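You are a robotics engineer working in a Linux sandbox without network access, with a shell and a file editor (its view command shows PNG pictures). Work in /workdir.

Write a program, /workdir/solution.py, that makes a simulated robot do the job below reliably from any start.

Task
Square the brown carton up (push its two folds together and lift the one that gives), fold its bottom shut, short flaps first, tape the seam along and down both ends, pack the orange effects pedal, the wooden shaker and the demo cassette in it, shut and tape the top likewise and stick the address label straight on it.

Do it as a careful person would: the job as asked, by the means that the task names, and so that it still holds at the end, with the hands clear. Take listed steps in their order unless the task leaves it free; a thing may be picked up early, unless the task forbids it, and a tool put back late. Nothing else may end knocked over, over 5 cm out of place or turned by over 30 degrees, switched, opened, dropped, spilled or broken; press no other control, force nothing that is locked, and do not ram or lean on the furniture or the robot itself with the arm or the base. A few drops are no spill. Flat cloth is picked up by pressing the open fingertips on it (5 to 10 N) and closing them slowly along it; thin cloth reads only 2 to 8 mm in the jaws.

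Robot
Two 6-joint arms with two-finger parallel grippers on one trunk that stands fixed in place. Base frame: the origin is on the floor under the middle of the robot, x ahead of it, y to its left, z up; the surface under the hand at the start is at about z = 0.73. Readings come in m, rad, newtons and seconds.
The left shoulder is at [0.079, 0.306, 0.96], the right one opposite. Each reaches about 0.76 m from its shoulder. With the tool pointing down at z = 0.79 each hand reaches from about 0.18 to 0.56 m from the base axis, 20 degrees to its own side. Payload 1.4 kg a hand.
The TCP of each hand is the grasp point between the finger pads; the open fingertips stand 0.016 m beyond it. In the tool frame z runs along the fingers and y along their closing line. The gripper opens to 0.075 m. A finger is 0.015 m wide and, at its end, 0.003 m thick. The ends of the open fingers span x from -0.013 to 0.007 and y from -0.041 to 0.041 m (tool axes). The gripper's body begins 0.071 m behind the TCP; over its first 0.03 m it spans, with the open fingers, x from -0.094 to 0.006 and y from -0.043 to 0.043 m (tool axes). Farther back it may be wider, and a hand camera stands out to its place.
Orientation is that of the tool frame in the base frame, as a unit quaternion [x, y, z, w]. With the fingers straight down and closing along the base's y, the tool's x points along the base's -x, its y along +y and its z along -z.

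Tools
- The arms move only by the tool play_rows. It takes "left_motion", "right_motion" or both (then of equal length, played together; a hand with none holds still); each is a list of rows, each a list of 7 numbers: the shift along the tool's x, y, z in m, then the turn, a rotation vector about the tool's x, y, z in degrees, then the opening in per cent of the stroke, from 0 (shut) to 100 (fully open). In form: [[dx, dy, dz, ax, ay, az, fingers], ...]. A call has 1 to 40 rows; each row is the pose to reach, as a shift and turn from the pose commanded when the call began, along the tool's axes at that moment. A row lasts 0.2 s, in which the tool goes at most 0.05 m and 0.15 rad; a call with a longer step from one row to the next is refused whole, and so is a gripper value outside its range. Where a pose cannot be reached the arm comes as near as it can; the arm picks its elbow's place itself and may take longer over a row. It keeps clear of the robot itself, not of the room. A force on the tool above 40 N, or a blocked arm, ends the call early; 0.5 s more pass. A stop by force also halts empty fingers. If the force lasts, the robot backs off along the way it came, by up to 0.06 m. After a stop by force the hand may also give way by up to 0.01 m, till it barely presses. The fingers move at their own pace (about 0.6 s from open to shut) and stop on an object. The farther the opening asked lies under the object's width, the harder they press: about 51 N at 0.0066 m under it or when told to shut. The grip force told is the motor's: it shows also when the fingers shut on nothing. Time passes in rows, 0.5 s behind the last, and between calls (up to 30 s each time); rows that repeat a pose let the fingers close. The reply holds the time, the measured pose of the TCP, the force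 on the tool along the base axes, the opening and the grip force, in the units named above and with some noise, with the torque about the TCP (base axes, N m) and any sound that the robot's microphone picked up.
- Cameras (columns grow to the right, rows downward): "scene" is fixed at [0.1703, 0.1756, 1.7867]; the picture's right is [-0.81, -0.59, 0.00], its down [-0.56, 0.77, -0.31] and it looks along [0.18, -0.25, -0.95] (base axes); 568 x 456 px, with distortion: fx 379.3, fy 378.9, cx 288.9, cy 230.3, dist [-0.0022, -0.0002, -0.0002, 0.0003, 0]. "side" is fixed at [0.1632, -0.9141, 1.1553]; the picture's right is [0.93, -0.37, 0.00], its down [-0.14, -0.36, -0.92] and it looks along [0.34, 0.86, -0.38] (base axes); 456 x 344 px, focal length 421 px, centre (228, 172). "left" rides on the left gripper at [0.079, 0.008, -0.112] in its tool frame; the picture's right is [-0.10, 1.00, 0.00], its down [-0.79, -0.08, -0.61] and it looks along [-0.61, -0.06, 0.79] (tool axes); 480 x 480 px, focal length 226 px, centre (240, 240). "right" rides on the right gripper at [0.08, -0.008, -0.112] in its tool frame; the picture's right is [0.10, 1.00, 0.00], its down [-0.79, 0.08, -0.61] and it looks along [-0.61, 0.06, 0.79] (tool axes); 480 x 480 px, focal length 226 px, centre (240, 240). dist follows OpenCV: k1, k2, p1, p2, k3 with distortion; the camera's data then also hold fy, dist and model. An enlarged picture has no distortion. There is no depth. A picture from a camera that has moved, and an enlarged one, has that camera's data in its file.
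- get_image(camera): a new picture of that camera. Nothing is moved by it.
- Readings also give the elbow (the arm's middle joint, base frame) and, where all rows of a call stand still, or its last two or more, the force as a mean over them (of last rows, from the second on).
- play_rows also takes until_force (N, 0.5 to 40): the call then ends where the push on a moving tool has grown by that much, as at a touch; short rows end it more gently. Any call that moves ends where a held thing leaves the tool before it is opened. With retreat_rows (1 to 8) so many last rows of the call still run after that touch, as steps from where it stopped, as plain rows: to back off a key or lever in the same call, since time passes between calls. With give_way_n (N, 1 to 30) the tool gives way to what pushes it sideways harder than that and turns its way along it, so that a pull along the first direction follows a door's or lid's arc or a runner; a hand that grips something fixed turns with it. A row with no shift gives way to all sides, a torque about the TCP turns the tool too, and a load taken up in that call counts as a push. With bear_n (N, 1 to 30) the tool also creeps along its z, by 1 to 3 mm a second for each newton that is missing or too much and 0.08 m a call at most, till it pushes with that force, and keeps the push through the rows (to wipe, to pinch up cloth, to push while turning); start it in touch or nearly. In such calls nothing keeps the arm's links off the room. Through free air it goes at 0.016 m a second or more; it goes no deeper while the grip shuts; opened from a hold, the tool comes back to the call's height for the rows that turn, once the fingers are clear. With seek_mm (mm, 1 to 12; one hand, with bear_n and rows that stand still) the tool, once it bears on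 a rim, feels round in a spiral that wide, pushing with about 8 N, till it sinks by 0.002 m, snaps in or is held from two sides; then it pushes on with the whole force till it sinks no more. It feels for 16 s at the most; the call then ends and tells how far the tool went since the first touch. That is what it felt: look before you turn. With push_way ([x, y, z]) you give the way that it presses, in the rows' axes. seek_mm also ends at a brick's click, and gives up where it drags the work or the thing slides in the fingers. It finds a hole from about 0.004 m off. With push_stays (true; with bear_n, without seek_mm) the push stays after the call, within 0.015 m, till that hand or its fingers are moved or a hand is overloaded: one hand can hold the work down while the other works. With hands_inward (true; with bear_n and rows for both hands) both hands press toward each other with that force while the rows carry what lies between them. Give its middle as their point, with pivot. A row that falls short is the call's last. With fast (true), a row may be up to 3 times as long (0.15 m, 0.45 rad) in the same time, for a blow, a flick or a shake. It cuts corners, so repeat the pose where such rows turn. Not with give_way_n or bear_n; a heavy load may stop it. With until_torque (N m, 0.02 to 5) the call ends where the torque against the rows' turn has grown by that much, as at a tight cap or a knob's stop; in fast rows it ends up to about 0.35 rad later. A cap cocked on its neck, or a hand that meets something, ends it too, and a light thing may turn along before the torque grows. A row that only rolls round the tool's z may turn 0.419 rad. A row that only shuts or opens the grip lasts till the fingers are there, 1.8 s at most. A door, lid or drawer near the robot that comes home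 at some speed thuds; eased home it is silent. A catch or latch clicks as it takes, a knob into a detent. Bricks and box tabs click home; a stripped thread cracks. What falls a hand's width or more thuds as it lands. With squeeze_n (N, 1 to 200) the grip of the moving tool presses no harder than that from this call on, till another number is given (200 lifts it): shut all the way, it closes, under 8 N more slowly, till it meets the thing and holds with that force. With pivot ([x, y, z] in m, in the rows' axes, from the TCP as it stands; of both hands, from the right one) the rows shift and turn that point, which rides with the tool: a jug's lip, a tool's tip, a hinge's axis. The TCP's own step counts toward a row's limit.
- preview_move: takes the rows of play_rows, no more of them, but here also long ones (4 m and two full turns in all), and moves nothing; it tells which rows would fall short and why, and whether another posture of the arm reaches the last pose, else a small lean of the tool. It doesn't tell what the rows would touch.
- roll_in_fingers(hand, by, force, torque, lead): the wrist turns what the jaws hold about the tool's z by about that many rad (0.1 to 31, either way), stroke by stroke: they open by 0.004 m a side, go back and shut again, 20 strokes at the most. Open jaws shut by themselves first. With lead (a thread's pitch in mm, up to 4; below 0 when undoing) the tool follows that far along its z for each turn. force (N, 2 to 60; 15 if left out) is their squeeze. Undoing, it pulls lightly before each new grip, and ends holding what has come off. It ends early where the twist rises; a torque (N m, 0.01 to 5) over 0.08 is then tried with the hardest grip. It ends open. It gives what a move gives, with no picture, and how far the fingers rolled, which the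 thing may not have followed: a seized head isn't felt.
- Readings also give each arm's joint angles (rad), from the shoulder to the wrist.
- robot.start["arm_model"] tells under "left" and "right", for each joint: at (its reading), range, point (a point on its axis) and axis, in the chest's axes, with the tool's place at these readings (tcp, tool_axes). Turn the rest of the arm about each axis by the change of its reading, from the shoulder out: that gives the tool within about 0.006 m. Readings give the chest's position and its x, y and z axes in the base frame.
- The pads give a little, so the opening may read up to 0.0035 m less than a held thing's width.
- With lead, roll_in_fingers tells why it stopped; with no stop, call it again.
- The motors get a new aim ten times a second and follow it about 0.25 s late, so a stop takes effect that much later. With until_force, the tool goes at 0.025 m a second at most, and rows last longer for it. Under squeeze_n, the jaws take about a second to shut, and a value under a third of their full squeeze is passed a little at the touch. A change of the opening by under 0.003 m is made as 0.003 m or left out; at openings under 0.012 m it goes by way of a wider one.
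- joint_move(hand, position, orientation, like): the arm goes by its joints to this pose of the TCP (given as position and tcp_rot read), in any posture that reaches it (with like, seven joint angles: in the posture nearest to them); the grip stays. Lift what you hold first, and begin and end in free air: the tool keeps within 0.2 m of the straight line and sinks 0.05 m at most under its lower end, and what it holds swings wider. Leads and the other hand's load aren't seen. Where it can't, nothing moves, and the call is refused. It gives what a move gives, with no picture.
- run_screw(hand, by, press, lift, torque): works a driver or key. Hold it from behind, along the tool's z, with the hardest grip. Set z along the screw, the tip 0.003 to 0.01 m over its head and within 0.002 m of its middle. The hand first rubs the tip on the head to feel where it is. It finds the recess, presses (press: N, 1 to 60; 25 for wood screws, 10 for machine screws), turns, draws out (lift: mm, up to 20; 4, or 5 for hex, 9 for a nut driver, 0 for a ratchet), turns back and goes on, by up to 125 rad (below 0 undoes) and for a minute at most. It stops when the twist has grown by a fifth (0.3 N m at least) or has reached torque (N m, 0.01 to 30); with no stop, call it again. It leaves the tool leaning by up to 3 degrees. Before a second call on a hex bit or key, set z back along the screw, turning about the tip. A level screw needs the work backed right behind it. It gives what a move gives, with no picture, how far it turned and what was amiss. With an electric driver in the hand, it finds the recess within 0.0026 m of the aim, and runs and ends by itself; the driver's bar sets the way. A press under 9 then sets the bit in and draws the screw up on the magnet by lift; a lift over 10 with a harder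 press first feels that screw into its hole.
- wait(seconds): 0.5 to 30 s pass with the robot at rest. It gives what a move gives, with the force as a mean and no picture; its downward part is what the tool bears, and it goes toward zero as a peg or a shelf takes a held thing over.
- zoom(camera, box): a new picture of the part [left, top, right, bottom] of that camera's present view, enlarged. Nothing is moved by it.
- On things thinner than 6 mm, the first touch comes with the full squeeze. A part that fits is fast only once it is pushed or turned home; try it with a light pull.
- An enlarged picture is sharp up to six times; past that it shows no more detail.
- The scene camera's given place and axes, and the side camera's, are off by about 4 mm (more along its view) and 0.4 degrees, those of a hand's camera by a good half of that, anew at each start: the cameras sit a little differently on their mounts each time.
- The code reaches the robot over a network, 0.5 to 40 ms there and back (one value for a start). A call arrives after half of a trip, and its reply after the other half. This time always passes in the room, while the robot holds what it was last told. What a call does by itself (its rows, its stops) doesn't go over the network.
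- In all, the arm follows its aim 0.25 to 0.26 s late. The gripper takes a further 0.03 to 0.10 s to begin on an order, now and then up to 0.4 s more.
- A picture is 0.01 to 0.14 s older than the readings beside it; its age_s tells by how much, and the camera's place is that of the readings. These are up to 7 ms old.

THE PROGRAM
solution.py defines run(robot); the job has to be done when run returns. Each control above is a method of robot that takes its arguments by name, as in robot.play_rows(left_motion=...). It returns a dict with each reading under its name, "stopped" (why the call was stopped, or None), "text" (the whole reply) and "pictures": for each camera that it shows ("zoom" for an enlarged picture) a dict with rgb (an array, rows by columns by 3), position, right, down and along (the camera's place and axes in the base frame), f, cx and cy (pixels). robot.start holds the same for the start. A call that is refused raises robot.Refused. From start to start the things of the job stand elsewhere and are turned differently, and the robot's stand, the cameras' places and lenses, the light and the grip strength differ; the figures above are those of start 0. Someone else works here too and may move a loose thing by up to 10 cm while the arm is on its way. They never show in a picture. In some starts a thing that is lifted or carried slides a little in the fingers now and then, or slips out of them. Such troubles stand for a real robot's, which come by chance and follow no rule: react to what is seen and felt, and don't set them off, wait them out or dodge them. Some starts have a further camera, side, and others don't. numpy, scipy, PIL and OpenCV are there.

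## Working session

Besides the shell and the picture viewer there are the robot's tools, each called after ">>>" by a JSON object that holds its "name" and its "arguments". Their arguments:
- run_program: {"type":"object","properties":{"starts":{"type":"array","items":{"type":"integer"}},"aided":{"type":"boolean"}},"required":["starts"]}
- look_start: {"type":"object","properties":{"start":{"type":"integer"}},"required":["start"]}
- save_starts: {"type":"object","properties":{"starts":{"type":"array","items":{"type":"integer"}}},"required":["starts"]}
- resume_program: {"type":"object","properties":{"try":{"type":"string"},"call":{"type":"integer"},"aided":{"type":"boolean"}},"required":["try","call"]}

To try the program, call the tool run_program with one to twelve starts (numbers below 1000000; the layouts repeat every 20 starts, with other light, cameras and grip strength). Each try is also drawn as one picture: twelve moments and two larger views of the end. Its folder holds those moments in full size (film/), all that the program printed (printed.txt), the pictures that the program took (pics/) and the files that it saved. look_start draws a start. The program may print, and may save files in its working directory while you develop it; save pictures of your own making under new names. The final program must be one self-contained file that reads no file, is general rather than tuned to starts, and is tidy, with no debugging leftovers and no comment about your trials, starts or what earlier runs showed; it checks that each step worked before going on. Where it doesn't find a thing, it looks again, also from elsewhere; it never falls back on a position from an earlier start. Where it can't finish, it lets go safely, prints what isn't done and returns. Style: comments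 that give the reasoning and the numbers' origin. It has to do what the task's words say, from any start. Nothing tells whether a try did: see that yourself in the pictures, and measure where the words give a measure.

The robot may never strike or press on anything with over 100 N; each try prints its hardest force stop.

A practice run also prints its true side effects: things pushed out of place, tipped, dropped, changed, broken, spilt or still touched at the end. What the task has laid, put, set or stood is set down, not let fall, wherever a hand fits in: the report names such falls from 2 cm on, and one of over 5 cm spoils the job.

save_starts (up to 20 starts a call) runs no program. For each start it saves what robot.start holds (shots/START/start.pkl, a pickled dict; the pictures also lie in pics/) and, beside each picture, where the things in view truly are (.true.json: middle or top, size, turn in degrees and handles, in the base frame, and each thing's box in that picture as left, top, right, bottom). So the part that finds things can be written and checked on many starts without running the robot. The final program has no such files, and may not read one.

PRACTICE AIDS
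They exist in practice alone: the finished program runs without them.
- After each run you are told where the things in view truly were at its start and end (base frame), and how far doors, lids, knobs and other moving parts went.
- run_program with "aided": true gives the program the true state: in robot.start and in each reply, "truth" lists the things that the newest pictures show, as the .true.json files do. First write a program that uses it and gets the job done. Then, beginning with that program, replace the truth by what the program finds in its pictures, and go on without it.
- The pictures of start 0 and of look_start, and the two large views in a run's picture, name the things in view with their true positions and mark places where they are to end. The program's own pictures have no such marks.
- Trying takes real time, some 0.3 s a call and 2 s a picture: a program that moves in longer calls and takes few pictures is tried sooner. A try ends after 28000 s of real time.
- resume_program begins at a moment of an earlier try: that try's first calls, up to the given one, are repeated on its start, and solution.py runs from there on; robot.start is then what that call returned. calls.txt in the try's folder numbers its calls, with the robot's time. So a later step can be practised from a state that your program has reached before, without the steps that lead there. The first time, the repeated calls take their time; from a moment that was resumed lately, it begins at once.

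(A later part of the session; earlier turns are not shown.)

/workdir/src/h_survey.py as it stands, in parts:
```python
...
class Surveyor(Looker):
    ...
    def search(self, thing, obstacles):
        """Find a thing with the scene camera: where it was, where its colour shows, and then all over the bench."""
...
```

```bash
cd /workdir; sed -n '/MARK survey/,$p' runs/108_start36/log.txt | grep -v "^  File\|^    \|^$" | cut -c1-190 | tail -90
```

```text
arrange 164 0.25 1.0 [0.25, 0.25, 0.35, 0.43, 1.0, 1.0]
spread 0.03 [ 1.  -0.1  1. ] [ 0.7  1.3 -1. ] 0.06 0.0 -12
landed left -0.0023 [-0.108  0.029  0.001]
landed right 0.003 [0.266 0.03  0.007]
[131 t=227] push 4 0 [-0.106  0.029  0.002] [0.263 0.03  0.008]
[132 t=229] push 10 0 [-0.105  0.028  0.003] [0.261 0.03  0.008]
[133 t=230] push 13 0 [-0.105  0.029  0.003] [0.26  0.031 0.012]
[134 t=232] push 16 8 [-0.105  0.03   0.004] [0.257 0.028 0.018]
[135 t=233] push 16 15 [-0.105  0.03   0.004] [0.256 0.026 0.034]
[136 t=235] push 12.8 25 [-0.105  0.029  0.003] [0.254 0.027 0.058]
[137 t=236] push 9.6 40 [-0.106  0.03   0.003] [0.247 0.03  0.095]
[138 t=236] peek 40 th=2  [0.332, -0.262, 0.757] -62 14
radius 0.16547469694181505
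[139 t=239] push 5 20 [-0.107  0.03   0.002] [0.257 0.03  0.055]
[140 t=242] push 0 0 [-0.108  0.029  0.001] [0.264 0.03  0.01 ]
[144 t=251] track 0.99 [  0.335  -0.263 -61.503] 88 [0. 0. 0. 0.] | true th=-819  [0.334, -0.264, 0.732] -61 0 
arrange 116 0.32 1.06 [0.32, 0.32, 0.45, 0.41, 1.0, 1.0]
spread 0.004 [ 1.  -0.5  1. ] [ 0.7  0.9 -1. ] 0.09 0.0 -12
confirm carton 0.52 [-0.4  1.5  0.5]
landed left -0.0013 [-0.11   0.004  0.002]
landed right 0.0016 [0.265 0.004 0.006]
[156 t=277] push 4 0 [-0.108  0.005  0.003] [0.262 0.004 0.007]
[157 t=279] push 10 0 [-0.107  0.006  0.004] [0.26  0.004 0.007]
[158 t=280]   !! ['right hand out of reach, approached as far as the arm can: row 4 (row 4: joint 4 at its end (1 is at the shoulder); short by 0.007 m and 0.035 rad)']
[158 t=280] push 17 0 [-0.106  0.007  0.005] [0.258 0.004 0.007]
[159 t=281] push 20 8 [-0.106  0.006  0.005] [ 0.257 -0.001  0.011]
[160 t=283] push 20 15 [-0.106  0.006  0.005] [ 0.257 -0.001  0.024]
[161 t=284] push 16.0 25 [-0.106  0.007  0.005] [ 0.254 -0.004  0.047]
[162 t=286] push 12.0 40 [-0.106  0.007  0.004] [ 0.249 -0.001  0.08 ]
[163 t=286] peek 40 th=2  [0.336, -0.261, 0.753] -64 12
radius 0.159568234416635
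[164 t=289] push 5 20 [-0.108  0.006  0.003] [0.258 0.002 0.048]
[165 t=291] push 0 0 [-0.109  0.004  0.002] [0.27  0.005 0.007]
[168 t=297] track 0.99 [  0.339  -0.263 -62.97 ] 88 [0. 0. 0. 0.] | true th=2  [0.338, -0.263, 0.732] -63 0 
arrange 117 0.36 1.09 [0.59, 0.59, 0.36, 0.54, 0.59, 1.0]
spread 0.004 [ 1.  -0.5  1. ] [ 0.7  0.9 -1. ] 0.09 0.0 0
resync right 0.024 0.08
confirm carton 0.51 [-1.7  3.2  0.9]
landed left -0.0012 [-0.111  0.004  0.002]
landed right 0.002 [0.268 0.003 0.006]
[179 t=320] push 4 0 [-0.107  0.005  0.004] [0.263 0.004 0.008]
[180 t=322] push 10 0 [-0.106  0.005  0.005] [0.261 0.004 0.008]
[181 t=323]   !! ['right hand out of reach, approached as far as the arm can: row 5 (row 5: joint 4 at its end (1 is at the shoulder); short by 0.008 m and 0.035 rad)']
[181 t=323] push 17 0 [-0.105  0.006  0.005] [0.259 0.004 0.013]
[182 t=324] push 20 8 [-0.105  0.005  0.006] [0.258 0.001 0.016]
[183 t=326] push 20 15 [-0.105  0.005  0.006] [0.255 0.001 0.032]
[184 t=327] push 16.0 25 [-0.105  0.005  0.006] [ 0.248 -0.     0.057]
[185 t=329] push 12.0 40 [-0.106  0.007  0.005] [ 0.228 -0.001  0.094]
[186 t=329] peek 40 th=38  [0.338, -0.265, 0.732] -64 0
radius 0.1489476588757915
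[187 t=331] push 6 60 [-0.107  0.007  0.003] [0.186 0.001 0.132]
[188 t=333] push 4.5 80 [-0.108  0.006  0.003] [0.117 0.002 0.151]
[189 t=335] push 4 92 [-0.108  0.006  0.003] [0.084 0.001 0.149]
[190 t=336] push 4 92 [-0.107  0.006  0.004] [0.084 0.001 0.149]
[191 t=340] push 4 92 [-0.013  0.007  0.012] [0.176 0.    0.15 ]
[192 t=341] push 2.5 102 [-0.017  0.006  0.003] [ 0.169 -0.006  0.12 ]
[193 t=341] peek 104 th=109  [0.379, -0.348, 0.732] -65 0
[194 t=343] push 7 106 [ 0.078 -0.005  0.12 ] [ 3.5 -0.1  1.6]
[197 t=351] push 7 115 [ 0.053 -0.006  0.105] [ 1.1  1.  -0.2]
[198 t=352] push 5 127 [ 0.024 -0.006  0.097] [ 0.5  0.9 -0.6]
[199 t=354] push 5 137 [ 0.005 -0.006  0.077] [0.8 0.2 0.9]
[200 t=354] peek over th=68  [0.325, -0.205, 0.732] -72 0
[201 t=357] push 1 120 [0.035 0.003 0.119] [-0.2 -0.4  0.2]
[202 t=358] push 0 105 [0.069 0.003 0.141] [-1.4 -0.3  0. ]
[203 t=361] push 0 88 [0.113 0.003 0.146] [-0.8 -0.4  0. ]
[204 t=362]   !! ['right hand out of reach, approached as far as the arm can: row 6 (row 6: joint 4 at its end (1 is at the shoulder); short by 0.006 m and 0.0 rad)']
[205 t=362] track 0.99 [  0.325  -0.197 -71.618] 54 [0. 0. 0. 0.] | true th=57  [0.325, -0.204, 0.732] -71 0 err [-0.  7. -0.] -0.6
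MARK square call 206 t=364 real 292 MB 258
places [  0.38  -0.24 -66.  ] [ 0.26 -2.77]
arrange 149 -0.39 -1.56 [-0.02, 0.06, 0.99, 0.41, -0.12, -0.39]
TROUBLE 11, in <lambda>
a_base.Cramped: there is no room for the hands
resync right 0.028 0.05
[211 t=382] track 0.99 [  0.326  -0.203 -71.697] 58 [0. 0. 0. 0.] | true th=57  [0.325, -0.204, 0.732] -71 0 err [ 1.  1. -0.] -0.7
places [  0.38  -0.24 -66.  ] [ 0.26 -2.77]
arrange 12 -0.62 -2.47 [-0.62, -0.59, 0.62, 1.0, 0.07, -0.33]
TROUBLE 11, in <lambda>
a_base.Cramped: there is no room for the hands
[216 t=396] track 0.99 [  0.326  -0.204 -71.749] 59 [0. 0. 0. 0.] | true th=57  [0.325, -0.204, 0.732] -71 0 err [ 1.  0. -0.] -0.7
places [  0.38  -0.24 -66.  ] [ 0.26 -2.77]
arrange 12 -0.58 -2.33 [-0.58, -0.57, 0.62, 1.0, 0.07, -0.33]
TROUBLE 11, in <lambda>
a_base.Cramped: there is no room for the hands
[221 t=410] track 0.99 [  0.326  -0.204 -71.75 ] 59 [0. 0. 0. 0.] | true th=57  [0.325, -0.204, 0.732] -71 0 err [ 1. -0. -0.] -0.8
places [  0.38  -0.24 -66.  ] [ 0.26 -2.77]
arrange 12 -0.59 -2.35 [-0.59, -0.57, 0.61, 1.0, 0.07, -0.33]
TROUBLE 11, in <lambda>
a_base.Cramped: there is no room for the hands
a_base.Cramped: there is no room for the hands
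[222 t=410] peek failed th=57  [0.325, -0.204, 0.732] -71 0
```

```bash
cd /workdir; cat src/k_open.py
```

```text
from j_handle import *

OVERFOLD = 137  # the corners give up to 135 degrees, and from there spring back to about 85
# Ways to pinch the upper flap of the lying carton: the camera's side, the tool's lean along the flap, its place on it.
LIFTS = np.array(grid((-1, 1), (-35, -18, 0, 18, 35), (-0.03, 0.0)))
LIFT_BITE = 0.024
SLIDE_PRESS = 9.0  # N on a carton that is slid; the joints' friction may take 3 of them


def lifting(edge, frame, style, lean, back=0.0):
    """The tool, leaning forward in a frame, with a flap's edge between its pads; `edge` is the pose of that one's middle."""
    camera, sway, along = style
    axes = frame.R @ turn(vec(1, 0, 0), lean) @ turn(vec(0, 1, 0), sway) @ aim(-UP, xyz(camera, 0, 0))
    return tipped(edge.p + edge.R[..., 0] * along[..., None], axes) * Pose((LIFT_BITE - back) * UP)


def pusher(frame, at, style, out=0.0, up=0.0):
    """The left hand at its fold. A style is the lean outward (1 is 45 degrees), the lean forward, and the camera's side."""
    return frame * by_tip(xyz(-0.108 - out, at, up), xyz(style[0], style[1], -1), xyz(0, style[2], 0))


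def lifter(frame, at, style, angle, out=0.0, up=0.0):
    """The right hand at its fold, with the carton opened by this angle."""
    slope = style[0] + (0.7 - style[0]) * min(angle / 60, 1)
    return frame * by_tip(xyz(0.105 + out + 0.15 * cos(angle), at, up + 0.15 * sin(angle)), xyz(-slope, style[1], -1), xyz(0, style[2], 0))


class Opener(Handler):
    """Squares the carton up and stands it on end."""

    def square(self):
        """Open the flat carton to a tube; a harder squeeze is tried if it stays flat."""
        for squeeze in (16, 16, 20, 20, 24, 24):
            self.track("flat", "lying")
            if self.carton.stance != "flat":
                return
            if self.headroom(self.carton.frame) < 0.005:
                with contextlib.suppress(Cramped):  # a flap that only brushes something bends out of its way
                    self.lay_out()
            self.spread(squeeze)
        raise Failed("the carton does not open")

    def tube(self, shears, which):
        """As balls: some of the lying carton's panels, at these angles between its walls."""
        lying = copy.copy(self.carton)
        lying.stance = "lying"
        return np.vstack([panel.balls(0.012) for shear in shears for panel in lying.panels(shear)[which]])

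    def headroom(self, frames):
        """The gap between the walls of the flat carton, as they rise, and what hangs over the bench."""
        balls = placed(self.tube((20, 35, 60, 90), slice(None)), frames)
        return np.minimum(clearance(balls, self.trunk) + 0.005, clearance(balls, self.fixed()) + 0.025)  # those are drawn larger

    def lay_out(self):
        """Slide the flat carton into the open, to where the hands have room to square it."""
        carton = self.carton
        x, y = grid(np.arange(-0.08, 0.135, 0.01), np.arange(-0.16, 0.165, 0.01))
        frames = carton.frame.moved(xyz(x, y, 0))
        flat = placed(carton.blocks[0].balls(0.012), frames)
        room = np.minimum(self.headroom(frames), clearance(flat, self.fixed()) + 0.012)
        liking = np.minimum(room / 0.01, 1) + np.minimum(room / 0.05, 0.6) - 5 * np.hypot(x, y)
        liking += 15 * np.minimum(self.ground.depth(carton.middle(frames)) - 0.12, 0)
        # A first choice by a few styles of each hand; only the best of those places are planned in full.
        rough = [np.max([self.judge([(hand, at_fold(frames, 0.004, (0.7, forward, -1), 0), 0.006, [])])[0] for forward in (-0.1, 0.4, 0.9)], 0)
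                 for hand, at_fold in zip(HANDS, (pusher, lifter))]
        which, step = grid(np.argsort(-liking - np.minimum(rough, 0.8).sum(0))[:60], np.arange(4))
        slide, ahead, twist = vec((0, 0, 0), (0.06, 0, 0), (0.09, 0.04, 0), (0.09, 0.04, 12))[step].T
        home = frames[which]
        _, stations, fancy, swept = self.plan_spread(home, home * Pose(xyz(slide, ahead, 0), turn(UP, twist)), 0.004 + 0 * slide)
        k = self.arrange(stations, fancy + liking[which], np.concatenate([swept, flat[which]], 1))
        if np.hypot(x, y)[which[k]] > 0.005:
            self.slide(home[k:k + 1], vec(0))

    def slide(self, goals, liking):
        """Press on the top of the flat or shut carton with the open right hand, and slide it to one of these frames.

        It can't be turned so: the hand is never so level that both fingers bear.
        """
        carton, box = self.carton, self.carton.blocks[0]
        goal, azimuth, lean = grid(np.arange(len(goals.p)), np.arange(0, 360, 30), np.arange(-30, 31, 15))
        tools = tipped(box.frame(0, 0, box.half[2]), aim(heading(azimuth) * sin(lean)[:, None] - np.outer(cos(lean), UP), heading(azimuth)))
        start, end = carton.frame * tools, goals[goal] * tools
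        steps = [Pose.stack([carton.frame.toward(frame, share) for frame in goals]) for share in (0, 0.25, 0.5, 0.75, 1)]
        swept = np.concatenate([placed(box.balls(0.012), step) for step in steps[2::2]], 1)
        k = self.arrange([("right", pose.moved(rise * UP), 0.06, []) for pose in (start, end) for rise in (0, 0.04)],
                         liking[goal] - np.abs(np.abs(lean) - 15) / 100, swept, goal)
        log("drag", place_of(carton.frame), place_of(goals[goal[k]]), azimuth[k], lean[k])  #D
        self.make_way("right", Pose.stack([start[k], end[k]]))
        self.reach("right", start[k].moved(0.04 * UP), 0.06)
        sink = 0.0
        for _ in range(4):
            self.move({"right": [start[k]] * (not sink) + [self.pressing("right", start[k].moved(-sink * UP), -SLIDE_PRESS * UP)]}, speed=0.05, hold=2)
            if self.force("right")[2] > SLIDE_PRESS - 2:
                break
            sink = max(start[k].p[2] - self.pose("right").p[2], sink) + 0.002
        # The pads hold with more than their load, the bench with 0.3 of it.
        way = end[k].p - start[k].p
        push = 0.3 * SLIDE_PRESS * way / max(np.linalg.norm(way), 0.02) - SLIDE_PRESS * UP
        self.move({"right": [self.pressing("right", (step[goal[k]] * tools[k]).moved(-sink * UP), push) for step in steps]},
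                  speed=0.05, hold=2)
        for _ in range(2):
            miss = (end[k].p - self.pose("right").p) * (1, 1, 0)
            if np.linalg.norm(miss) > 0.004:
                self.move({"right": self.cmd["right"].moved(np.clip(miss, -0.015, 0.015))}, speed=0.05, hold=2)
        peek(self, f"slid {sink:.4f} {np.round(1000 * (self.pose('right').p - end[k].p))} {self.force('right')}")  #D
        self.lift_off("right")
        carton.frame = goals[goal[k]]
        self.track()

    def lift_off(self, hand, aside=0.0):
        now = self.pose(hand)
        self.move({hand: [now, now.moved(0.04 * (UP + aside))]}, speed=0.07)

    def plan_spread(self, home, away, at):
        """For plans that open the carton at `home`, swing it over at `away` and push at these places along its folds:
        each hand's styles, the stations, the liking, and the balls that the tube goes through."""
        def stations(hand, k, style):
            if hand == "left":
                poses = [pusher(home[k], at[k], style, 0.005, up) for up in (0.003, 0.04)] + [pusher(away[k], at[k], style, 0, 0.01)]
            else:
                poses = [lifter(home[k], at[k], style, 0, 0.015, 0.004)] + [lifter(away[k], at[k], style, a) for a in (90, OVERFOLD)]
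            return [(hand, pose, 0.006, []) for pose in poses]

        styles = np.array(grid((1.0, 0.7, 0.4), (-0.5, -0.1, 0.3, 0.6, 0.9, 1.3), (-1, 1)))
        fancy = -(1 - styles[0]) - 0.3 * np.abs(styles[1] - 0.45) - 0.15 * (styles[2] > 0)
        flat_enough = {"left": 0, "right": -9 * (styles[0] < 0.7)}  # the right fingers have to get under their fold
        chosen = {h: self.styles_for(lambda k, i: stations(h, k, styles[:, i]), len(at), fancy + flat_enough[h]) for h in HANDS}
        mouth = away * Pose((0.01, -RIM - FLAP, 2 * SHORT))
        liftable = np.max([self.rate([("right", lifting(mouth, away, style, 45, back), 0.04, []) for back in (0, 0.04)], self.fixed())
                           for style in LIFTS.T], 0)
        liking = (fancy[chosen["left"]] + fancy[chosen["right"]] - 5 * np.abs(at - 0.004) - 1.5 * np.linalg.norm(away.p - home.p, axis=1)
                  + 1.5 * np.minimum(liftable, 0.6) + 15 * np.minimum(self.ground.depth(away.p) - 0.09, 0))
        tube = np.vstack([self.tube((100, OVERFOLD), slice(0, None, 4)), self.tube([80], slice(1, None, 4))])
        return ({h: styles[:, chosen[h]] for h in HANDS}, [station for h in HANDS for station in stations(h, slice(None), styles[:, chosen[h]])],
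                liking, placed(tube, away))

    def spread(self, squeeze):
        """Push the two folds together, lift the right one and swing it over, unless the carton stays flat."""
        carton = self.carton
        # A plan: where along the folds (on the walls: a fingertip would wedge in the slots between the flaps), and how far
        # the tube is slid and turned before it is swung over, so that its left wall has room and its mouth can be reached.
        at, slide, ahead, twist = grid((-0.022, 0.004, 0.03), (0.0, 0.03, 0.06, 0.09), (-0.04, 0.0, 0.04, 0.08), (-12, 0, 12, 24))
        home, away, u = carton.frame, carton.frame * Pose(xyz(slide, ahead, 0), turn(UP, twist)), carton.frame.R[:, 0]
        styles, stations, liking, swept = self.plan_spread(Pose.stack([home] * len(at)), away, at)
        k = self.arrange(stations, liking - np.abs(twist) / 80, swept)
        log("spread", at[k], styles["left"][:, k], styles["right"][:, k], slide[k], ahead[k], twist[k])  #D
        away = away[k]

        def left(frame, *offsets):
            return pusher(frame, at[k], styles["left"][:, k], *offsets)

        def right(frame, *offsets):
            return lifter(frame, at[k], styles["right"][:, k], *offsets)

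        def touch_down(hand, pose, outward):
            """Land beside a fold, and close to it: a leaning fingertip that is slid along the bench digs in."""
            for _ in range(3):
                self.settle(hand, pose.moved(0.014 * UP))
                height = self.land(hand, pose)
                if height < 0.004:
                    break
                pose = pose.moved(0.006 * outward)
            log("landed", hand, round(height, 4), np.round(home.inv()(self.tip(hand)), 3))  #D
            return height

        # The right fingers stand 6 mm apart: the lower is a skid, the upper seats in the groove between the layers.
        self.reach("left", left(home, 0.003, 0.04), 0.0)
        self.reach("right", right(home, 0, 0.01, 0.04), 0.006)
        if not self.confirm("right", carton):
            return
        low = 0.003 + touch_down("left", left(home, 0.003, 0.003), -u)
        skid = 0.004 + touch_down("right", right(home, 0, 0.01, 0.004), u)

        def push(force, angle, pose, down=0.0, frame=home, rise=0.0):
            way = frame.R @ (cos(0.42 * angle), 0, sin(0.42 * angle))  # from the one fingertip to the other
            hold_down = 0.0 if rise else 0.5 + 0.2 * force
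            self.move({"left": self.pressing("left", left(frame, 0, low + rise), frame.R @ (force, 0, -hold_down)),
                       "right": self.pressing("right", pose.moved(rise * UP), -force * way - down * UP)},
                      speed=0.04, spin=15, hold=2)
            log(now(self), "push", force, angle, np.round(home.inv()(self.tip("left")), 3), np.round(home.inv()(self.tip("right")), 3))  #D
            return (self.tip("right") - self.tip("left")) @ frame.R

        push(4, 0, right(home, 0, 0.003, skid), 0.5)
        flat = push(10, 0, right(home, 0, 0.003, skid), 1)
        push(squeeze - 3, 0, right(home, 0, 0.003, skid + 0.008), -0.5)
        for angle, share in ((8, 1), (15, 1), (25, 0.8), (40, 0.6)):
            apart = push(share * squeeze, angle, right(home, angle, 0, skid - 0.003))
        peek(self, "40") #D
        # The right fold has risen by 0.1 m on a circle about its wall's foot. It is 12 mm outside of that if the carton
        # has only been tilted; else the carton is caught, or a finger has slid over its fold.
        radius = np.linalg.norm((apart - flat)[::2] + (2 * SHORT, 0))
        log("radius", radius)  #D
        if not -0.012 < radius - 2 * SHORT < 0.005 or self.tip("left")[2] > BENCH + 0.015 or self.tip("right")[2] < BENCH + 0.08:
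            push(5, 20, right(home, 20, 0, skid))
            push(0, 0, right(home, 0, 0.003, skid + 0.005))
            self.glide({"left": left(home, 0.03, 0.05), "right": right(home, 0, 0.03, 0.05)})
            return
        for angle, force in ((60, 6), (80, 4.5), (92, 4)):
            push(force, angle, right(home, angle, 0, skid - 0.003))
        if slide[k] or ahead[k] or twist[k]:
            for frame in (home, away):
                push(4, 92, right(frame, 92), 0, frame, 0.006)
        push(2.5, 102, right(away, 102), 5, away)
        peek(self, "104") #D

        def swing(angle, down, sideways=0.0):
            self.move({"right": self.pressing("right", right(away, angle, 0.002, 0.003), away.R @ (-sideways, 0, -down))}, speed=0.04, hold=2)
            log(now(self), "push", down, angle, np.round(away.inv()(self.tip("right")), 3), np.round(self.force("right") @ home.R, 1))  #D

        # Past the upright and pressed down at its top edge, the tube stays put without the left hand.
        swing(106, 7, 1.5)
        carton.frame = away
        carton.reshape(stance="lying", shear=OVERFOLD)
        self.glide({"left": [left(away, 0.017, 0.02), left(away, 0.06, 0.1)]})
        self.park("left", self.obstacles(carton), carton.solid()[0].corners())
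        for angle, down in ((115, 7), (127, 5), (OVERFOLD, 5)):
            swing(angle, down, 0.3)
        peek(self, "over") #D
        for angle, down in ((120, 1), (105, 0), (88, 0)):
            swing(angle, down)
        self.move({"right": self.cmd["right"].moved(away.R @ (0.05, 0, 0.05))}, speed=0.05)
        carton.reshape(shear=85)

    def stand_up(self, goals, liking):
        """Pinch the upper flap of the lying carton and lift, so that it swings up; set it down at one of `goals`."""
        carton = self.carton
        length, height = carton.depth() + RIM + FLAP, 2 * SHORT * sin(carton.shear) + CARD
        # The carton swings about the far edge of its lower wall, which slides on the bench from `start` to `end`.
        start = carton.frame * Pose((0, carton.depth(), 0))
        edge = Pose((2 * SHORT * cos(carton.shear), -length, height - CARD / 2))  # of the upper flap, from there
        shell = np.vstack([block.balls(0.015) for block in carton.blocks]) - (0, carton.depth(), 0, 0)
        # A plan: the goal, the pinch, and how far short of upright the carton is let go (from 31 short it rocks onto its end).
        goal, style, short = grid(np.arange(len(goals.p)), np.arange(LIFTS.shape[1]), (0, 7, 14))
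        end, style = (goals * Pose((-SHORT * cos(carton.shear), -height / 2, 0)))[goal], LIFTS[:, style]

        def sliding(share):
            return flat_pose(*(start.p + share * (end.p - start.p))[:, :2].T,
                             place_of(start)[2] + share * wrap(bearing(end.R[..., 0]) - place_of(start)[2]))

        def tilted(tilt, share):
            return sliding(share) * Pose(R=turn(vec(1, 0, 0), -tilt))

        def pinch(tilt, share, lean, rise=0.0, back=0.0):
            return lifting(tilted(tilt, share) * edge, sliding(share), style, lean, back).moved(rise * UP)

        # From half way up the far edge would stick, so it is lifted off the bench. The hanging carton bends its flap by 7 degrees.
        stages = [(10, 0.08, 45), (20, 0.2, 45), (32, 0.35, 45), (45, 0.54, 45, 0.003),
                  (54, 0.7, 30, 0.012), (67, 0.88, 16, 0.012), (83 - short, 1, short, 0.012)]
        poses = [pinch(0, 0, 45, back=0.04), pinch(0, 0, 45)] + [pinch(*stage) for stage in stages]
        poses += [pinch(83 - short, 1, short, -0.002), pinch(90, 1, short), pinch(90, 1, short, back=0.04)]
        one_each = np.unique(goal, return_index=True)[1]
        swept = np.concatenate([placed(shell, tilted(*stage[:2])[one_each]) for stage in stages[1::2] + [(90, 1)]], 1)
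        k = self.arrange([("right", pose, 0.04, []) for pose in poses[:2] + poses[4:9:2] + poses[-1:]],
                         liking[goal] - (style[1] / 50) ** 2 - 5 * np.abs(style[2]) - short / 70, swept, goal)
        log("stand", place_of(goals[goal[k]]), style[:, k], short[k])  #D
        poses = [pose[k] for pose in poses]
        # Coming at a slant, the upper finger takes the flap's face while the lower one passes under its edge.
        raised = LIFT_BITE / 2 * start.R @ (0, cos(45), sin(45))
        self.reach("right", poses[0].moved(raised), LIFT_BITE + 0.016)
        self.settle("right", poses[1].moved(raised))
        self.move({"right": [0.0]}, hold=6, squeeze_n=10)
        self.move({"right": poses[2:6]}, speed=0.08, spin=25)
        self.move({"right": poses[6:-2]}, speed=0.08, spin=25, squeeze_n=200, hold=1)
        self.move({"right": [0.03] * 3 + poses[-2:]}, speed=0.06)
        carton.frame = goals[goal[k]]
        carton.reshape(stance="standing")
        self.track("lying")
```

```bash
cd /workdir; cat > t/sq.py <<'EOF'
import re,glob,sys,numpy as np
for f in sorted(glob.glob(f'/workdir/runs/{sys.argv[1]}*/log.txt')):
    L=open(f).read().split('\n')
    sp=[l for l in L if l.startswith('spread')]
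    out=[]
    for i,l in enumerate(L):
        if 'push 2.5 102' in l:
            z=lambda m: re.findall(r'\[([^\]]*)\]',m)
            p=[m for m in L[i-4:i+22] if 'push' in m or 'peek' in m or 'track' in m]
            r92=[m for m in p if 'push 4 92' in m][-1]
            a=[np.array(x.split(),float) for x in (z(r92)[2],z(l)[2])]
            s106=[m for m in p if 'push 7 106' in m][0]
            th=[re.search(r'th=(\S+)',m).group(1) for m in p if 'th=' in m]
            print(f.split('/')[3][:3]+'_'+f.split('/')[3][9:],len(sp),re.sub(' +',' ',sp[-1][7:]),'| z',int(a[0][2]*1000),int(a[1][2]*1000),'x',int((a[1][0]-a[0][0])*1000),'|',re.sub(' +',' ',s106[s106.index('106 ')+4:]),th)
EOF
python3 t/sq.py '10[0-8]' | cut -c1-170
```

```text
100_0 1 -0.022 [1. 0.3 1. ] [ 0.7 0.9 -1. ] 0.06 -0.04 0 | z 151 142 x -23 | [ 0.064 -0.028 0.142] [ 2.1 -0.2 5.2] ['110', '135', '87', '86', '86', '86', '86']
100_1 1 0.004 [ 0.7 0.3 -1. ] [ 1. 0.6 -1. ] 0.06 0.04 0 | z 151 141 x -19 | [ 0.067 -0.004 0.137] [1.4 1.5 2.7] ['114', '135', '88', '84', '108', '92']
100_11 3 0.004 [ 0.4 0.6 -1. ] [ 1. -0.1 -1. ] 0.06 0.08 0 | z 150 126 x -1 | [0.102 0.014 0.122] [ 7.5 0.5 -0.4] ['86', '30', '30', '30', '30']
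100_12 1 -0.022 [ 0.7 1.3 -1. ] [ 1. -0.5 -1. ] 0.09 -0.04 0 | z 150 140 x -18 | [ 0.071 -0.018 0.137] [2.1 0.9 3.7] ['113', '135', '88', '76', '114', '94']
100_13 1 0.004 [ 0.4 -0.5 -1. ] [ 1. 0.6 -1. ] 0.06 0.08 12 | z 151 146 x -12 | [ 0.08 -0.001 0.145] [ 4.6 -0.7 9.6] ['109', '135', '88', '88', '88']
100_2 1 0.03 [ 1. -0.1 -1. ] [ 1. 0.6 -1. ] 0.06 0.04 -12 | z 150 141 x -21 | [0.062 0.022 0.141] [1.3 0.1 5.1] ['111', '135', '87', '81', '111', '92']
100_4 1 0.004 [ 0.4 0.9 -1. ] [ 1. 0.9 -1. ] 0.06 0.0 0 | z 157 143 x -18 | [ 0.073 -0.007 0.135] [ 3.8 -0.2 3.3] ['122', '135', '90', '82', '114', '98']
100_6 1 0.004 [ 0.4 0.6 -1. ] [ 0.7 -0.5 -1. ] 0.03 0.0 0 | z 150 143 x -15 | [0.083 0.003 0.137] [ 6.5 -0.5 4.5] ['113', '135', '88', '83', '109', '96']
100_7 1 0.004 [ 1. 0.3 -1. ] [ 0.7 0.6 -1. ] 0.03 0.0 0 | z 153 143 x -20 | [ 0.061 -0.001 0.14 ] [-0.5 1.2 4.8] ['107', '135', '85', '82', '82', '82', '115', '91']
100_9 1 -0.022 [ 1. 0.6 -1. ] [ 1. 0.9 -1. ] 0.06 0.0 0 | z 150 141 x -22 | [ 0.064 -0.032 0.139] [0.7 0.9 3.7] ['110', '135', '87', '83', '109', '91']
101_13 1 0.004 [ 0.7 -0.5 -1. ] [ 1. 0.6 -1. ] 0.09 0.04 0 | z 152 143 x -9 | [ 0.07 -0.004 0.137] [ 1.7 -0.6 4.3] ['107', '135', '87', '84']
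101_16 2 0.03 [ 0.7 -0.5 -1. ] [ 0.7 0.9 -1. ] 0.09 0.04 0 | z 152 145 x -11 | [0.075 0.027 0.144] [ 4.1 -1.4 6.3] ['107', '135', '88', '86']
101_6 1 0.004 [ 0.4 0.6 -1. ] [ 1. -0.5 -1. ] 0.03 0.0 0 | z 151 144 x -16 | [0.082 0.002 0.139] [ 5. -0.7 5.2] ['110', '135', '88', '83']
102_11 1 0.004 [ 1. 0.6 -1. ] [ 1. 0.3 -1. ] 0.0 0.0 0 | z 148 144 x -22 | [0.066 0.002 0.142] [0.9 0.5 4.6] ['44', '105', '135', '83', '81']
105_11 1 0.004 [ 1. 0.6 -1. ] [ 1. 0.3 -1. ] 0.0 0.0 0 | z 149 143 x -23 | [0.066 0.002 0.142] [0.3 1.1 3. ] ['106', '135', '84', '81', '109', '94']
105_14 2 0.03 [ 0.4 0.3 -1. ] [ 1. 0.6 -1. ] 0.09 0.04 12 | z 150 137 x -13 | [0.081 0.023 0.129] [4.1 1.4 3. ] ['121', '135', '89', '88', '88', '88']
105_16 6 0.03 [ 1. -0.1 1. ] [ 0.7 1.3 -1. ] 0.09 0.0 -12 | z 151 143 x -21 | [0.061 0.025 0.143] [ 1.9 -0.5 5.5] ['110', '135', '87']
105_17 4 -0.022 [ 0.7 0.3 -1. ] [ 0.7 0.9 -1. ] 0.06 0.04 0 | z 157 142 x -15 | [ 0.07 -0.035 0.138] [2.9 1.6 1.5] ['111', '135', '85']
105_18 1 0.004 [ 0.4 0.3 -1. ] [ 1. 0.3 -1. ] 0.03 -0.04 0 | z 149 140 x -19 | [ 0.079 -0.004 0.134] [ 3.9 -0.7 3.1] ['116', '135', '88', '78', '109', '94']
105_19 1 -0.022 [ 1. 0.9 -1. ] [ 0.7 0.6 -1. ] 0.06 0.0 0 | z 157 151 x -24 | [ 0.061 -0.026 0.149] [ 0.4 -0.2 7.1] ['108', '135', '86', '80', '123', '94', '94', '94']
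105_2 1 0.03 [ 1. -0.1 -1. ] [ 1. 0.6 -1. ] 0.09 0.04 -12 | z 151 142 x -21 | [0.062 0.022 0.141] [0.6 1. 4.9] ['110', '135', '86', '80', '121', '94']
105_33 2 0.004 [ 1. -0.1 -1. ] [ 1. 0.9 -1. ] 0.09 0.0 0 | z 154 146 x -23 | [ 0.057 -0.001 0.144] [0.4 1.3 5.2] ['109', '135', '86', '84', '117', '95', '-819', '-819']
105_43 1 -0.022 [ 1. 1.3 -1. ] [ 0.7 0.6 -1. ] 0.06 0.0 12 | z 153 142 x -21 | [ 0.065 -0.029 0.14 ] [1.5 0.6 3.9] ['109', '135', '86', '84', '108', '92']
105_9 1 -0.022 [ 1. 0.6 -1. ] [ 1. 0.9 -1. ] 0.06 0.0 0 | z 150 140 x -21 | [ 0.063 -0.031 0.139] [ 1.2 -0.1 4.9] ['110', '135', '86', '82', '109', '91']
107_16 4 0.03 [ 1. -0.1 1. ] [ 0.7 1.3 -1. ] 0.09 0.0 -12 | z 150 142 x -19 | [0.063 0.025 0.142] [1.5 0.2 4.6] ['111', '135', '87', '87', '87', '87', '87']
107_17 4 -0.022 [ 0.7 0.3 -1. ] [ 0.7 0.6 -1. ] 0.03 0.04 0 | z 153 141 x -19 | [ 0.071 -0.03 0.137] [ 0.8 -0.6 3.8] ['110', '135', '86', '84', '107', '93']
107_20 2 -0.022 [1. 0.3 1. ] [ 0.7 0.9 -1. ] 0.06 -0.04 0 | z 152 141 x -18 | [ 0.067 -0.028 0.14 ] [1.3 0.4 5.4] ['111', '135', '88', '87', '87', '87', '87']
107_21 1 0.004 [ 0.7 0.3 -1. ] [ 1. 0.6 -1. ] 0.06 0.04 0 | z 150 141 x -17 | [ 0.068 -0.002 0.137] [0.7 1.1 3.2] ['113', '135', '88', '83', '108', '89']
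107_26 3 0.004 [ 0.4 0.6 -1. ] [ 0.7 -0.5 -1. ] 0.03 0.0 0 | z 150 142 x -17 | [0.082 0.003 0.136] [ 6. -0. 4.7] ['114', '135', '88', '83', '109', '96']
107_27 2 -0.022 [ 1. 0.3 -1. ] [ 0.7 0.9 -1. ] 0.03 0.0 0 | z 152 141 x -22 | [ 0.059 -0.029 0.139] [0.6 1.3 5.1] ['109', '135', '86', '84', '108', '90']
107_35 1 0.03 [ 1. 0.6 -1. ] [ 1. 0.3 -1. ] 0.06 0.0 0 | z 152 144 x -23 | [0.064 0.025 0.143] [0.3 0.7 5.6] ['108', '135', '86', '76', '118', '92']
107_38 1 0.004 [ 0.4 0.6 -1. ] [ 1. 0.3 -1. ] 0.03 -0.04 0 | z 149 142 x -17 | [0.083 0.003 0.137] [ 4.8 -0.6 4.8] ['113', '135', '88', '80', '109', '96']
107_43 1 -0.022 [ 1. 1.3 -1. ] [ 0.7 0.6 -1. ] 0.06 0.0 12 | z 153 142 x -20 | [ 0.064 -0.029 0.14 ] [0.5 0.4 5.6] ['109', '135', '86', '82', '82', '82', '107', '88']
107_52 1 -0.022 [ 0.7 1.3 -1. ] [ 0.7 -0.1 -1. ] 0.09 -0.04 0 | z 154 143 x -18 | [ 0.076 -0.024 0.14 ] [ 1. -1.1 3.8] ['111', '135', '87', '76', '113', '93']
107_53 1 -0.022 [ 1. -0.1 -1. ] [ 1. 0.6 -1. ] 0.09 0.0 0 | z 153 143 x -21 | [ 0.061 -0.029 0.141] [0.1 0.9 4.3] ['108', '135', '85', '82', '120', '94']
107_9 1 -0.022 [ 1. 0.6 -1. ] [ 1. 0.9 -1. ] 0.06 0.0 0 | z 150 141 x -21 | [ 0.063 -0.031 0.138] [1.6 0.5 4.1] ['110', '135', '87', '84', '84', '84', '84']
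108_21 1 0.004 [ 0.7 0.3 -1. ] [ 1. 0.6 -1. ] 0.06 0.04 0 | z 150 142 x -18 | [ 0.067 -0.003 0.137] [ 0.3 -0.1 4.1] ['112', '135', '88', '82', '82', '107', '93']
108_22 1 0.03 [ 0.4 0.3 -1. ] [ 1. 0.6 -1. ] 0.06 0.04 -12 | z 148 133 x -17 | [0.078 0.019 0.129] [ 3.3 -1.6 3. ] ['125', '135', '90', '81', '120', '97']
108_24 1 -0.022 [ 0.7 0.6 -1. ] [ 1. 0.6 -1. ] 0.06 0.0 0 | z 150 142 x -18 | [ 0.072 -0.03 0.138] [1.3 0.7 3.2] ['113', '135', '88', '84', '112', '91']
108_25 1 -0.022 [ 1. 0.6 -1. ] [ 1. 0.9 -1. ] 0.03 -0.04 0 | z 151 143 x -22 | [ 0.064 -0.03 0.141] [0.4 0.5 5.6] ['110', '135', '87', '75', '122', '94']
108_28 1 -0.022 [ 1. 0.6 -1. ] [ 1. 0.9 -1. ] 0.06 0.0 0 | z 150 142 x -28 | [ 0.064 -0.017 0.14 ] [-1. 0.9 7.2] ['108', '135', '88', '84', '84', '108', '89']
108_29 1 -0.022 [ 1. 0.6 -1. ] [ 1. 0.9 -1. ] 0.06 0.0 0 | z 150 141 x -22 | [ 0.064 -0.032 0.14 ] [ 1.5 -1. 3.8] ['110', '135', '86', '83', '83', '109', '90']
108_31 1 0.004 [ 1. 0.6 -1. ] [ 1. 0.3 -1. ] 0.0 0.0 0 | z 148 143 x -22 | [0.068 0.001 0.142] [0.5 1.2 3.3] ['105', '135', '83', '80', '109', '92']
108_34 1 0.03 [ 0.4 0.3 -1. ] [ 1. 0.6 -1. ] 0.09 0.04 12 | z 150 136 x -13 | [0.082 0.022 0.13 ] [ 4.3 -0.1 2.8] ['124', '135', '90', '87', '87']
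108_36 4 0.004 [ 1. -0.5 1. ] [ 0.7 0.9 -1. ] 0.09 0.0 0 | z 150 120 x -6 | [ 0.078 -0.005 0.12 ] [ 3.5 -0.1 1.6] ['109', '68', '57']
108_39 2 0.004 [ 0.4 0.6 -1. ] [ 0.7 0.6 -1. ] 0.09 0.0 0 | z 152 146 x -16 | [0.084 0.009 0.141] [ 5.8 -1.4 6.1] ['108', '135', '79']
108_53 1 0.004 [ 1. -0.1 -1. ] [ 1. 0.9 -1. ] 0.06 0.0 0 | z 150 142 x -24 | [ 0.059 -0.004 0.141] [0.2 0.3 4. ] ['109', '135', '86', '82', '82', '108', '91']
108_70 1 0.004 [ 0.4 0.6 -1. ] [ 1. 0.6 -1. ] 0.06 0.0 0 | z 148 141 x -12 | [0.088 0.003 0.139] [ 6.3 -2.7 6.8] ['114', '135', '88', '84', '108', '93']
```

```bash
cd /workdir; sed -n '/MARK cassette/,$p' runs/108_start25/log.txt | grep -v "^  File\|^    \|^$" | cut -c1-170 | head -70
```

```text
MARK cassette call 445 t=794 real 56 MB 238
places [  0.42   -0.076 -41.214] [-1.8 -1.8]
places [  0.48  -0.16 -50.  ] [1.43 1.29]
arrange 50 1.0 1.6 [1.0, 1.0, 1.0, 1.0]
drag [  0.4202  -0.0756 -41.214 ] [  0.46  -0.14 -50.  ] 14
[454 t=812] track 0.88 [  0.459  -0.137 -48.783] 89 [0. 0. 0. 0.] | true th=89 ltf=23 rtf=2 [0.517, -0.082, 0.782] -49 90 err [ 1. -5.  1.] 0.2
[456 t=814] track 0.87 [  0.459  -0.138 -48.966] 89 [0. 0. 0. 0.] | true th=-819 ltf=23 [0.517, -0.082, 0.782] -49 90 err [ 1. -6.  1.] 0.0
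places [  0.459  -0.137 -48.685] [1.39 1.39]
places [  0.48  -0.16 -50.  ] [1.43 1.29]
arrange 19 0.73 1.39 [1.0, 0.86, 0.74, 0.74, 0.82, 0.73]
fold 1 right [-1.    10.    -0.025]
[461 t=826]  push 0 5 -1 -3 w 69/70 [ 0. -1.  4.] th=89 bbf=90 fbf=90 rbf=90 ltf=23 rtf=2 [0.517, -0.082, 0.782] -49 90
[462 t=827]  push 12 10 -3 -6 w 69/70 [2. 2. 9.] th=89 bbf=90 fbf=90 rbf=90 ltf=23 rtf=15 [0.517, -0.082, 0.782] -49 90
[463 t=828]  push 25 10 -4 -8 w 69/70 [-1.  0.  8.] th=89 bbf=90 fbf=90 rbf=90 ltf=23 rtf=30 [0.517, -0.082, 0.782] -49 90
[464 t=829]  push 40 7 -1 -7 w 69/70 [1. 0. 4.] th=89 bbf=90 fbf=90 rbf=90 ltf=23 rtf=43 [0.516, -0.082, 0.782] -49 90
[465 t=830]  push 55 6 -2 -8 w 69/70 [1. 1. 4.] th=89 bbf=90 fbf=90 rbf=90 ltf=23 rtf=59 [0.516, -0.082, 0.782] -49 90
[466 t=831]  push 72 6 -1 -3 w 69/70 [ 1. -0.  4.] th=89 bbf=90 fbf=90 lbf=90 rbf=90 ltf=23 rtf=74 [0.516, -0.082, 0.782] -49 90
[467 t=833]  push 87 6 1 -4 w 69/70 [ 0. -1.  4.] th=89 bbf=90 fbf=90 lbf=90 rbf=90 ltf=23 rtf=89 [0.516, -0.082, 0.782] -49 90
[468 t=834]  push 100 6 2 -3 w 69/70 [-0. -1.  4.] th=89 bbf=90 fbf=90 lbf=90 rbf=90 ltf=23 rtf=101 [0.516, -0.082, 0.782] -49 90
[469 t=836]  push 117 7 1 -4 w 53/53 [1. 1. 4.] th=89 bbf=90 fbf=90 lbf=90 rbf=90 ltf=23 rtf=119 [0.517, -0.084, 0.782] -49 90
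[470 t=836]  push 133 6 0 2 w 35/36 [0. 0. 4.] th=89 bbf=90 fbf=90 lbf=90 rbf=90 ltf=23 rtf=129 [0.517, -0.083, 0.782] -49 90
[472 t=839]  tuck 0.0264 w 30.2/29.4 [0. 1. 6.] 26.0 th=89 bbf=90 fbf=90 lbf=90 rbf=90 ltf=23 rtf=133 [0.516, -0.082, 0.782] -49 90
[477 t=846] track 0.91 [  0.459  -0.137 -48.129] 89 [ 0. 74.  0.  0.] | true th=89 ltf=23 rtf=74 [0.516, -0.082, 0.782] -49 90 err [ 1. -5.  1.] 0.9
[479 t=848] track 0.9 [  0.46   -0.138 -47.933] 89 [ 0. 74.  0.  0.] | true th=-819 ltf=23 [0.516, -0.082, 0.782] -49 90 err [ 1. -6.  1.] 1.1
arrange 46 0.26 1.01 [0.88, 0.54, 0.5, 0.44, 0.45, 0.26]
fold 0 right [  1.    -20.      0.025]
[483 t=858]  push 0 5 -4 -14 w 70/70 [-0. -0.  1.] th=89 bbf=90 fbf=90 lbf=90 rbf=90 ltf=23 rtf=74 [0.516, -0.082, 0.782] -49 90
[484 t=860]  push 12 10 -12 -32 w 70/70 [-1. -1.  1.] th=89 bbf=90 fbf=90 lbf=90 rbf=90 ltf=44 rtf=74 [0.516, -0.082, 0.782] -49 90
[487 t=865] track 0.91 [  0.459  -0.137 -48.029] 89 [ 0. 74.  0.  0.] | true th=89 ltf=29 rtf=74 [0.516, -0.082, 0.782] -49 90 err [ 1. -4.  1.] 1.0
[489 t=867] track 0.9 [  0.46   -0.139 -47.907] 89 [ 0. 74.  0.  0.] | true th=-819 ltf=29 [0.516, -0.082, 0.782] -49 90 err [ 2. -6.  1.] 1.1
arrange 12 0.69 1.35 [1.0, 0.76, 0.72, 0.73, 0.76, 0.69]
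fold 0 right [-1.    0.   -0.04]
[493 t=876]  push 0 5 -5 -19 w 70/70 [-0.  0.  0.] th=89 bbf=90 fbf=90 rbf=90 ltf=29 rtf=74 [0.516, -0.082, 0.782] -49 90
[494 t=877]  push 12 10 -17 -43 w 70/70 [-1. -3.  0.] th=89 bbf=90 fbf=90 rbf=90 ltf=29 rtf=74 [0.516, -0.082, 0.782] -49 90
[497 t=882] track 0.92 [  0.457  -0.134 130.572] 89 [ 0. 74.  0.  0.] | true th=89 ltf=29 rtf=74 [0.516, -0.082, 0.782] -49 90 err [ 0. -3.  1.] -0.4
[499 t=885] track 0.91 [  0.456  -0.135 130.553] 89 [ 0. 74.  0.  0.] | true th=-819 ltf=29 [0.516, -0.082, 0.782] -49 90 err [-1. -4.  1.] -0.4
arrange 19 0.44 1.15 [1.0, 0.86, 0.74, 0.74, 0.82, 0.44]
fold 0 right [-1.    10.    -0.025]
[503 t=894]  push 0 5 -6 -21 w 70/70 [ 1. -0.  0.] th=89 bbf=90 fbf=90 rbf=90 ltf=29 rtf=74 [0.516, -0.082, 0.782] -49 90
[504 t=895]  push 12 10 -18 -46 w 70/70 [-0. -0. -1.] th=89 bbf=90 fbf=90 rbf=90 ltf=29 rtf=74 [0.516, -0.082, 0.782] -49 90
[507 t=900] track 0.92 [  0.456  -0.134 130.485] 89 [ 0. 74.  0.  0.] | true th=89 ltf=29 rtf=74 [0.516, -0.082, 0.782] -49 90 err [-0. -3.  1.] -0.5
[509 t=903] track 0.91 [  0.456  -0.135 130.156] 89 [ 0. 74.  0.  0.] | true th=-819 ltf=29 [0.516, -0.082, 0.782] -49 90 err [-0. -4.  1.] -0.8
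arrange 12 0.69 1.35 [1.0, 0.76, 0.72, 0.73, 0.76, 0.69]
fold 0 right [-1.    0.   -0.04]
[513 t=912]  push 0 5 -5 -20 w 70/70 [ 0.  2. -0.] th=89 bbf=90 fbf=90 rbf=90 ltf=29 rtf=74 [0.516, -0.082, 0.782] -49 90
[514 t=913]  push 12 10 -16 -44 w 70/70 [0. 2. 1.] th=89 bbf=90 fbf=90 rbf=90 ltf=29 rtf=74 [0.516, -0.082, 0.782] -49 90
[517 t=918] track 0.92 [  0.457  -0.135 130.793] 89 [ 0. 74.  0.  0.] | true th=89 ltf=29 rtf=74 [0.516, -0.082, 0.782] -49 90 err [-0. -4.  1.] -0.2
[519 t=920] track 0.91 [  0.457  -0.135 130.645] 89 [ 0. 74.  0.  0.] | true th=-819 ltf=29 [0.516, -0.082, 0.782] -49 90 err [-0. -4.  1.] -0.4
TROUBLE Traceback (most recent call last):
a_base.Failed: a flap does not fold
[525 t=929] track 0.92 [  0.457  -0.134 130.641] 89 [ 0. 74.  0.  0.] | true th=-819 ltf=29 [0.516, -0.082, 0.782] -49 90 err [-0. -3.  1.] -0.4
[526 t=929] track 0.91 [  0.456  -0.134 130.167] 89 [ 0. 74.  0.  0.] | true th=-819 ltf=29 [0.516, -0.082, 0.782] -49 90 err [-1. -3.  1.] -0.8
arrange 12 0.69 1.35 [1.0, 0.76, 0.72, 0.73, 0.76, 0.69]
fold 0 right [-1.    0.   -0.04]
[531 t=943]  push 0 5 -5 -19 w 70/70 [ 1. -1.  0.] th=89 bbf=90 fbf=90 rbf=90 ltf=29 rtf=74 [0.516, -0.082, 0.782] -49 90
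[532 t=944]  push 12 10 -16 -44 w 70/70 [1. 1. 0.] th=89 bbf=90 fbf=90 rbf=90 ltf=29 rtf=74 [0.516, -0.082, 0.782] -49 90
[535 t=949] track 0.92 [  0.457  -0.134 130.471] 89 [ 0. 74.  0.  0.] | true th=89 ltf=29 rtf=74 [0.516, -0.082, 0.782] -49 90 err [ 0. -3.  1.] -0.5
[537 t=952] track 0.91 [  0.457  -0.134 130.347] 89 [ 0. 74.  0.  0.] | true th=-819 ltf=29 [0.516, -0.082, 0.782] -49 90 err [ 0. -4.  1.] -0.7
arrange 19 0.44 1.15 [1.0, 0.86, 0.74, 0.74, 0.82, 0.44]
fold 0 right [-1.    10.    -0.025]
[541 t=961]  push 0 5 -6 -21 w 70/70 [ 1. -0.  0.] th=89 bbf=90 fbf=90 rbf=90 ltf=29 rtf=74 [0.516, -0.082, 0.782] -49 90
[542 t=962]  push 12 10 -17 -45 w 70/70 [ 1. -0. -1.] th=89 bbf=90 fbf=90 rbf=90 ltf=29 rtf=74 [0.516, -0.082, 0.782] -49 90
[545 t=967] track 0.92 [  0.457  -0.134 130.712] 89 [ 0. 74.  0.  0.] | true th=89 ltf=29 rtf=74 [0.516, -0.082, 0.782] -49 90 err [-0. -3.  1.] -0.3
[547 t=970] track 0.91 [  0.456  -0.134 130.612] 89 [ 0. 74.  0.  0.] | true th=-819 ltf=29 [0.516, -0.082, 0.782] -49 90 err [-0. -3.  1.] -0.4
arrange 12 0.69 1.35 [1.0, 0.76, 0.72, 0.73, 0.76, 0.69]
fold 0 right [-1.    0.   -0.04]
[551 t=979]  push 0 5 -5 -21 w 70/70 [0. 2. 1.] th=89 bbf=90 fbf=90 rbf=90 ltf=29 rtf=74 [0.516, -0.082, 0.782] -49 90
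[552 t=980]  push 12 10 -16 -44 w 70/70 [-1.  0.  0.] th=89 bbf=90 fbf=90 rbf=90 ltf=29 rtf=74 [0.516, -0.082, 0.782] -49 90
[555 t=985] track 0.92 [  0.457  -0.135 130.715] 89 [ 0. 74.  0.  0.] | true th=89 ltf=29 rtf=74 [0.516, -0.082, 0.782] -49 90 err [-0. -4.  1.] -0.3
[557 t=988] track 0.91 [  0.456  -0.134 130.668] 89 [ 0. 74.  0.  0.] | true th=-819 ltf=29 [0.516, -0.082, 0.782] -49 90 err [-1. -3.  1.] -0.3
```

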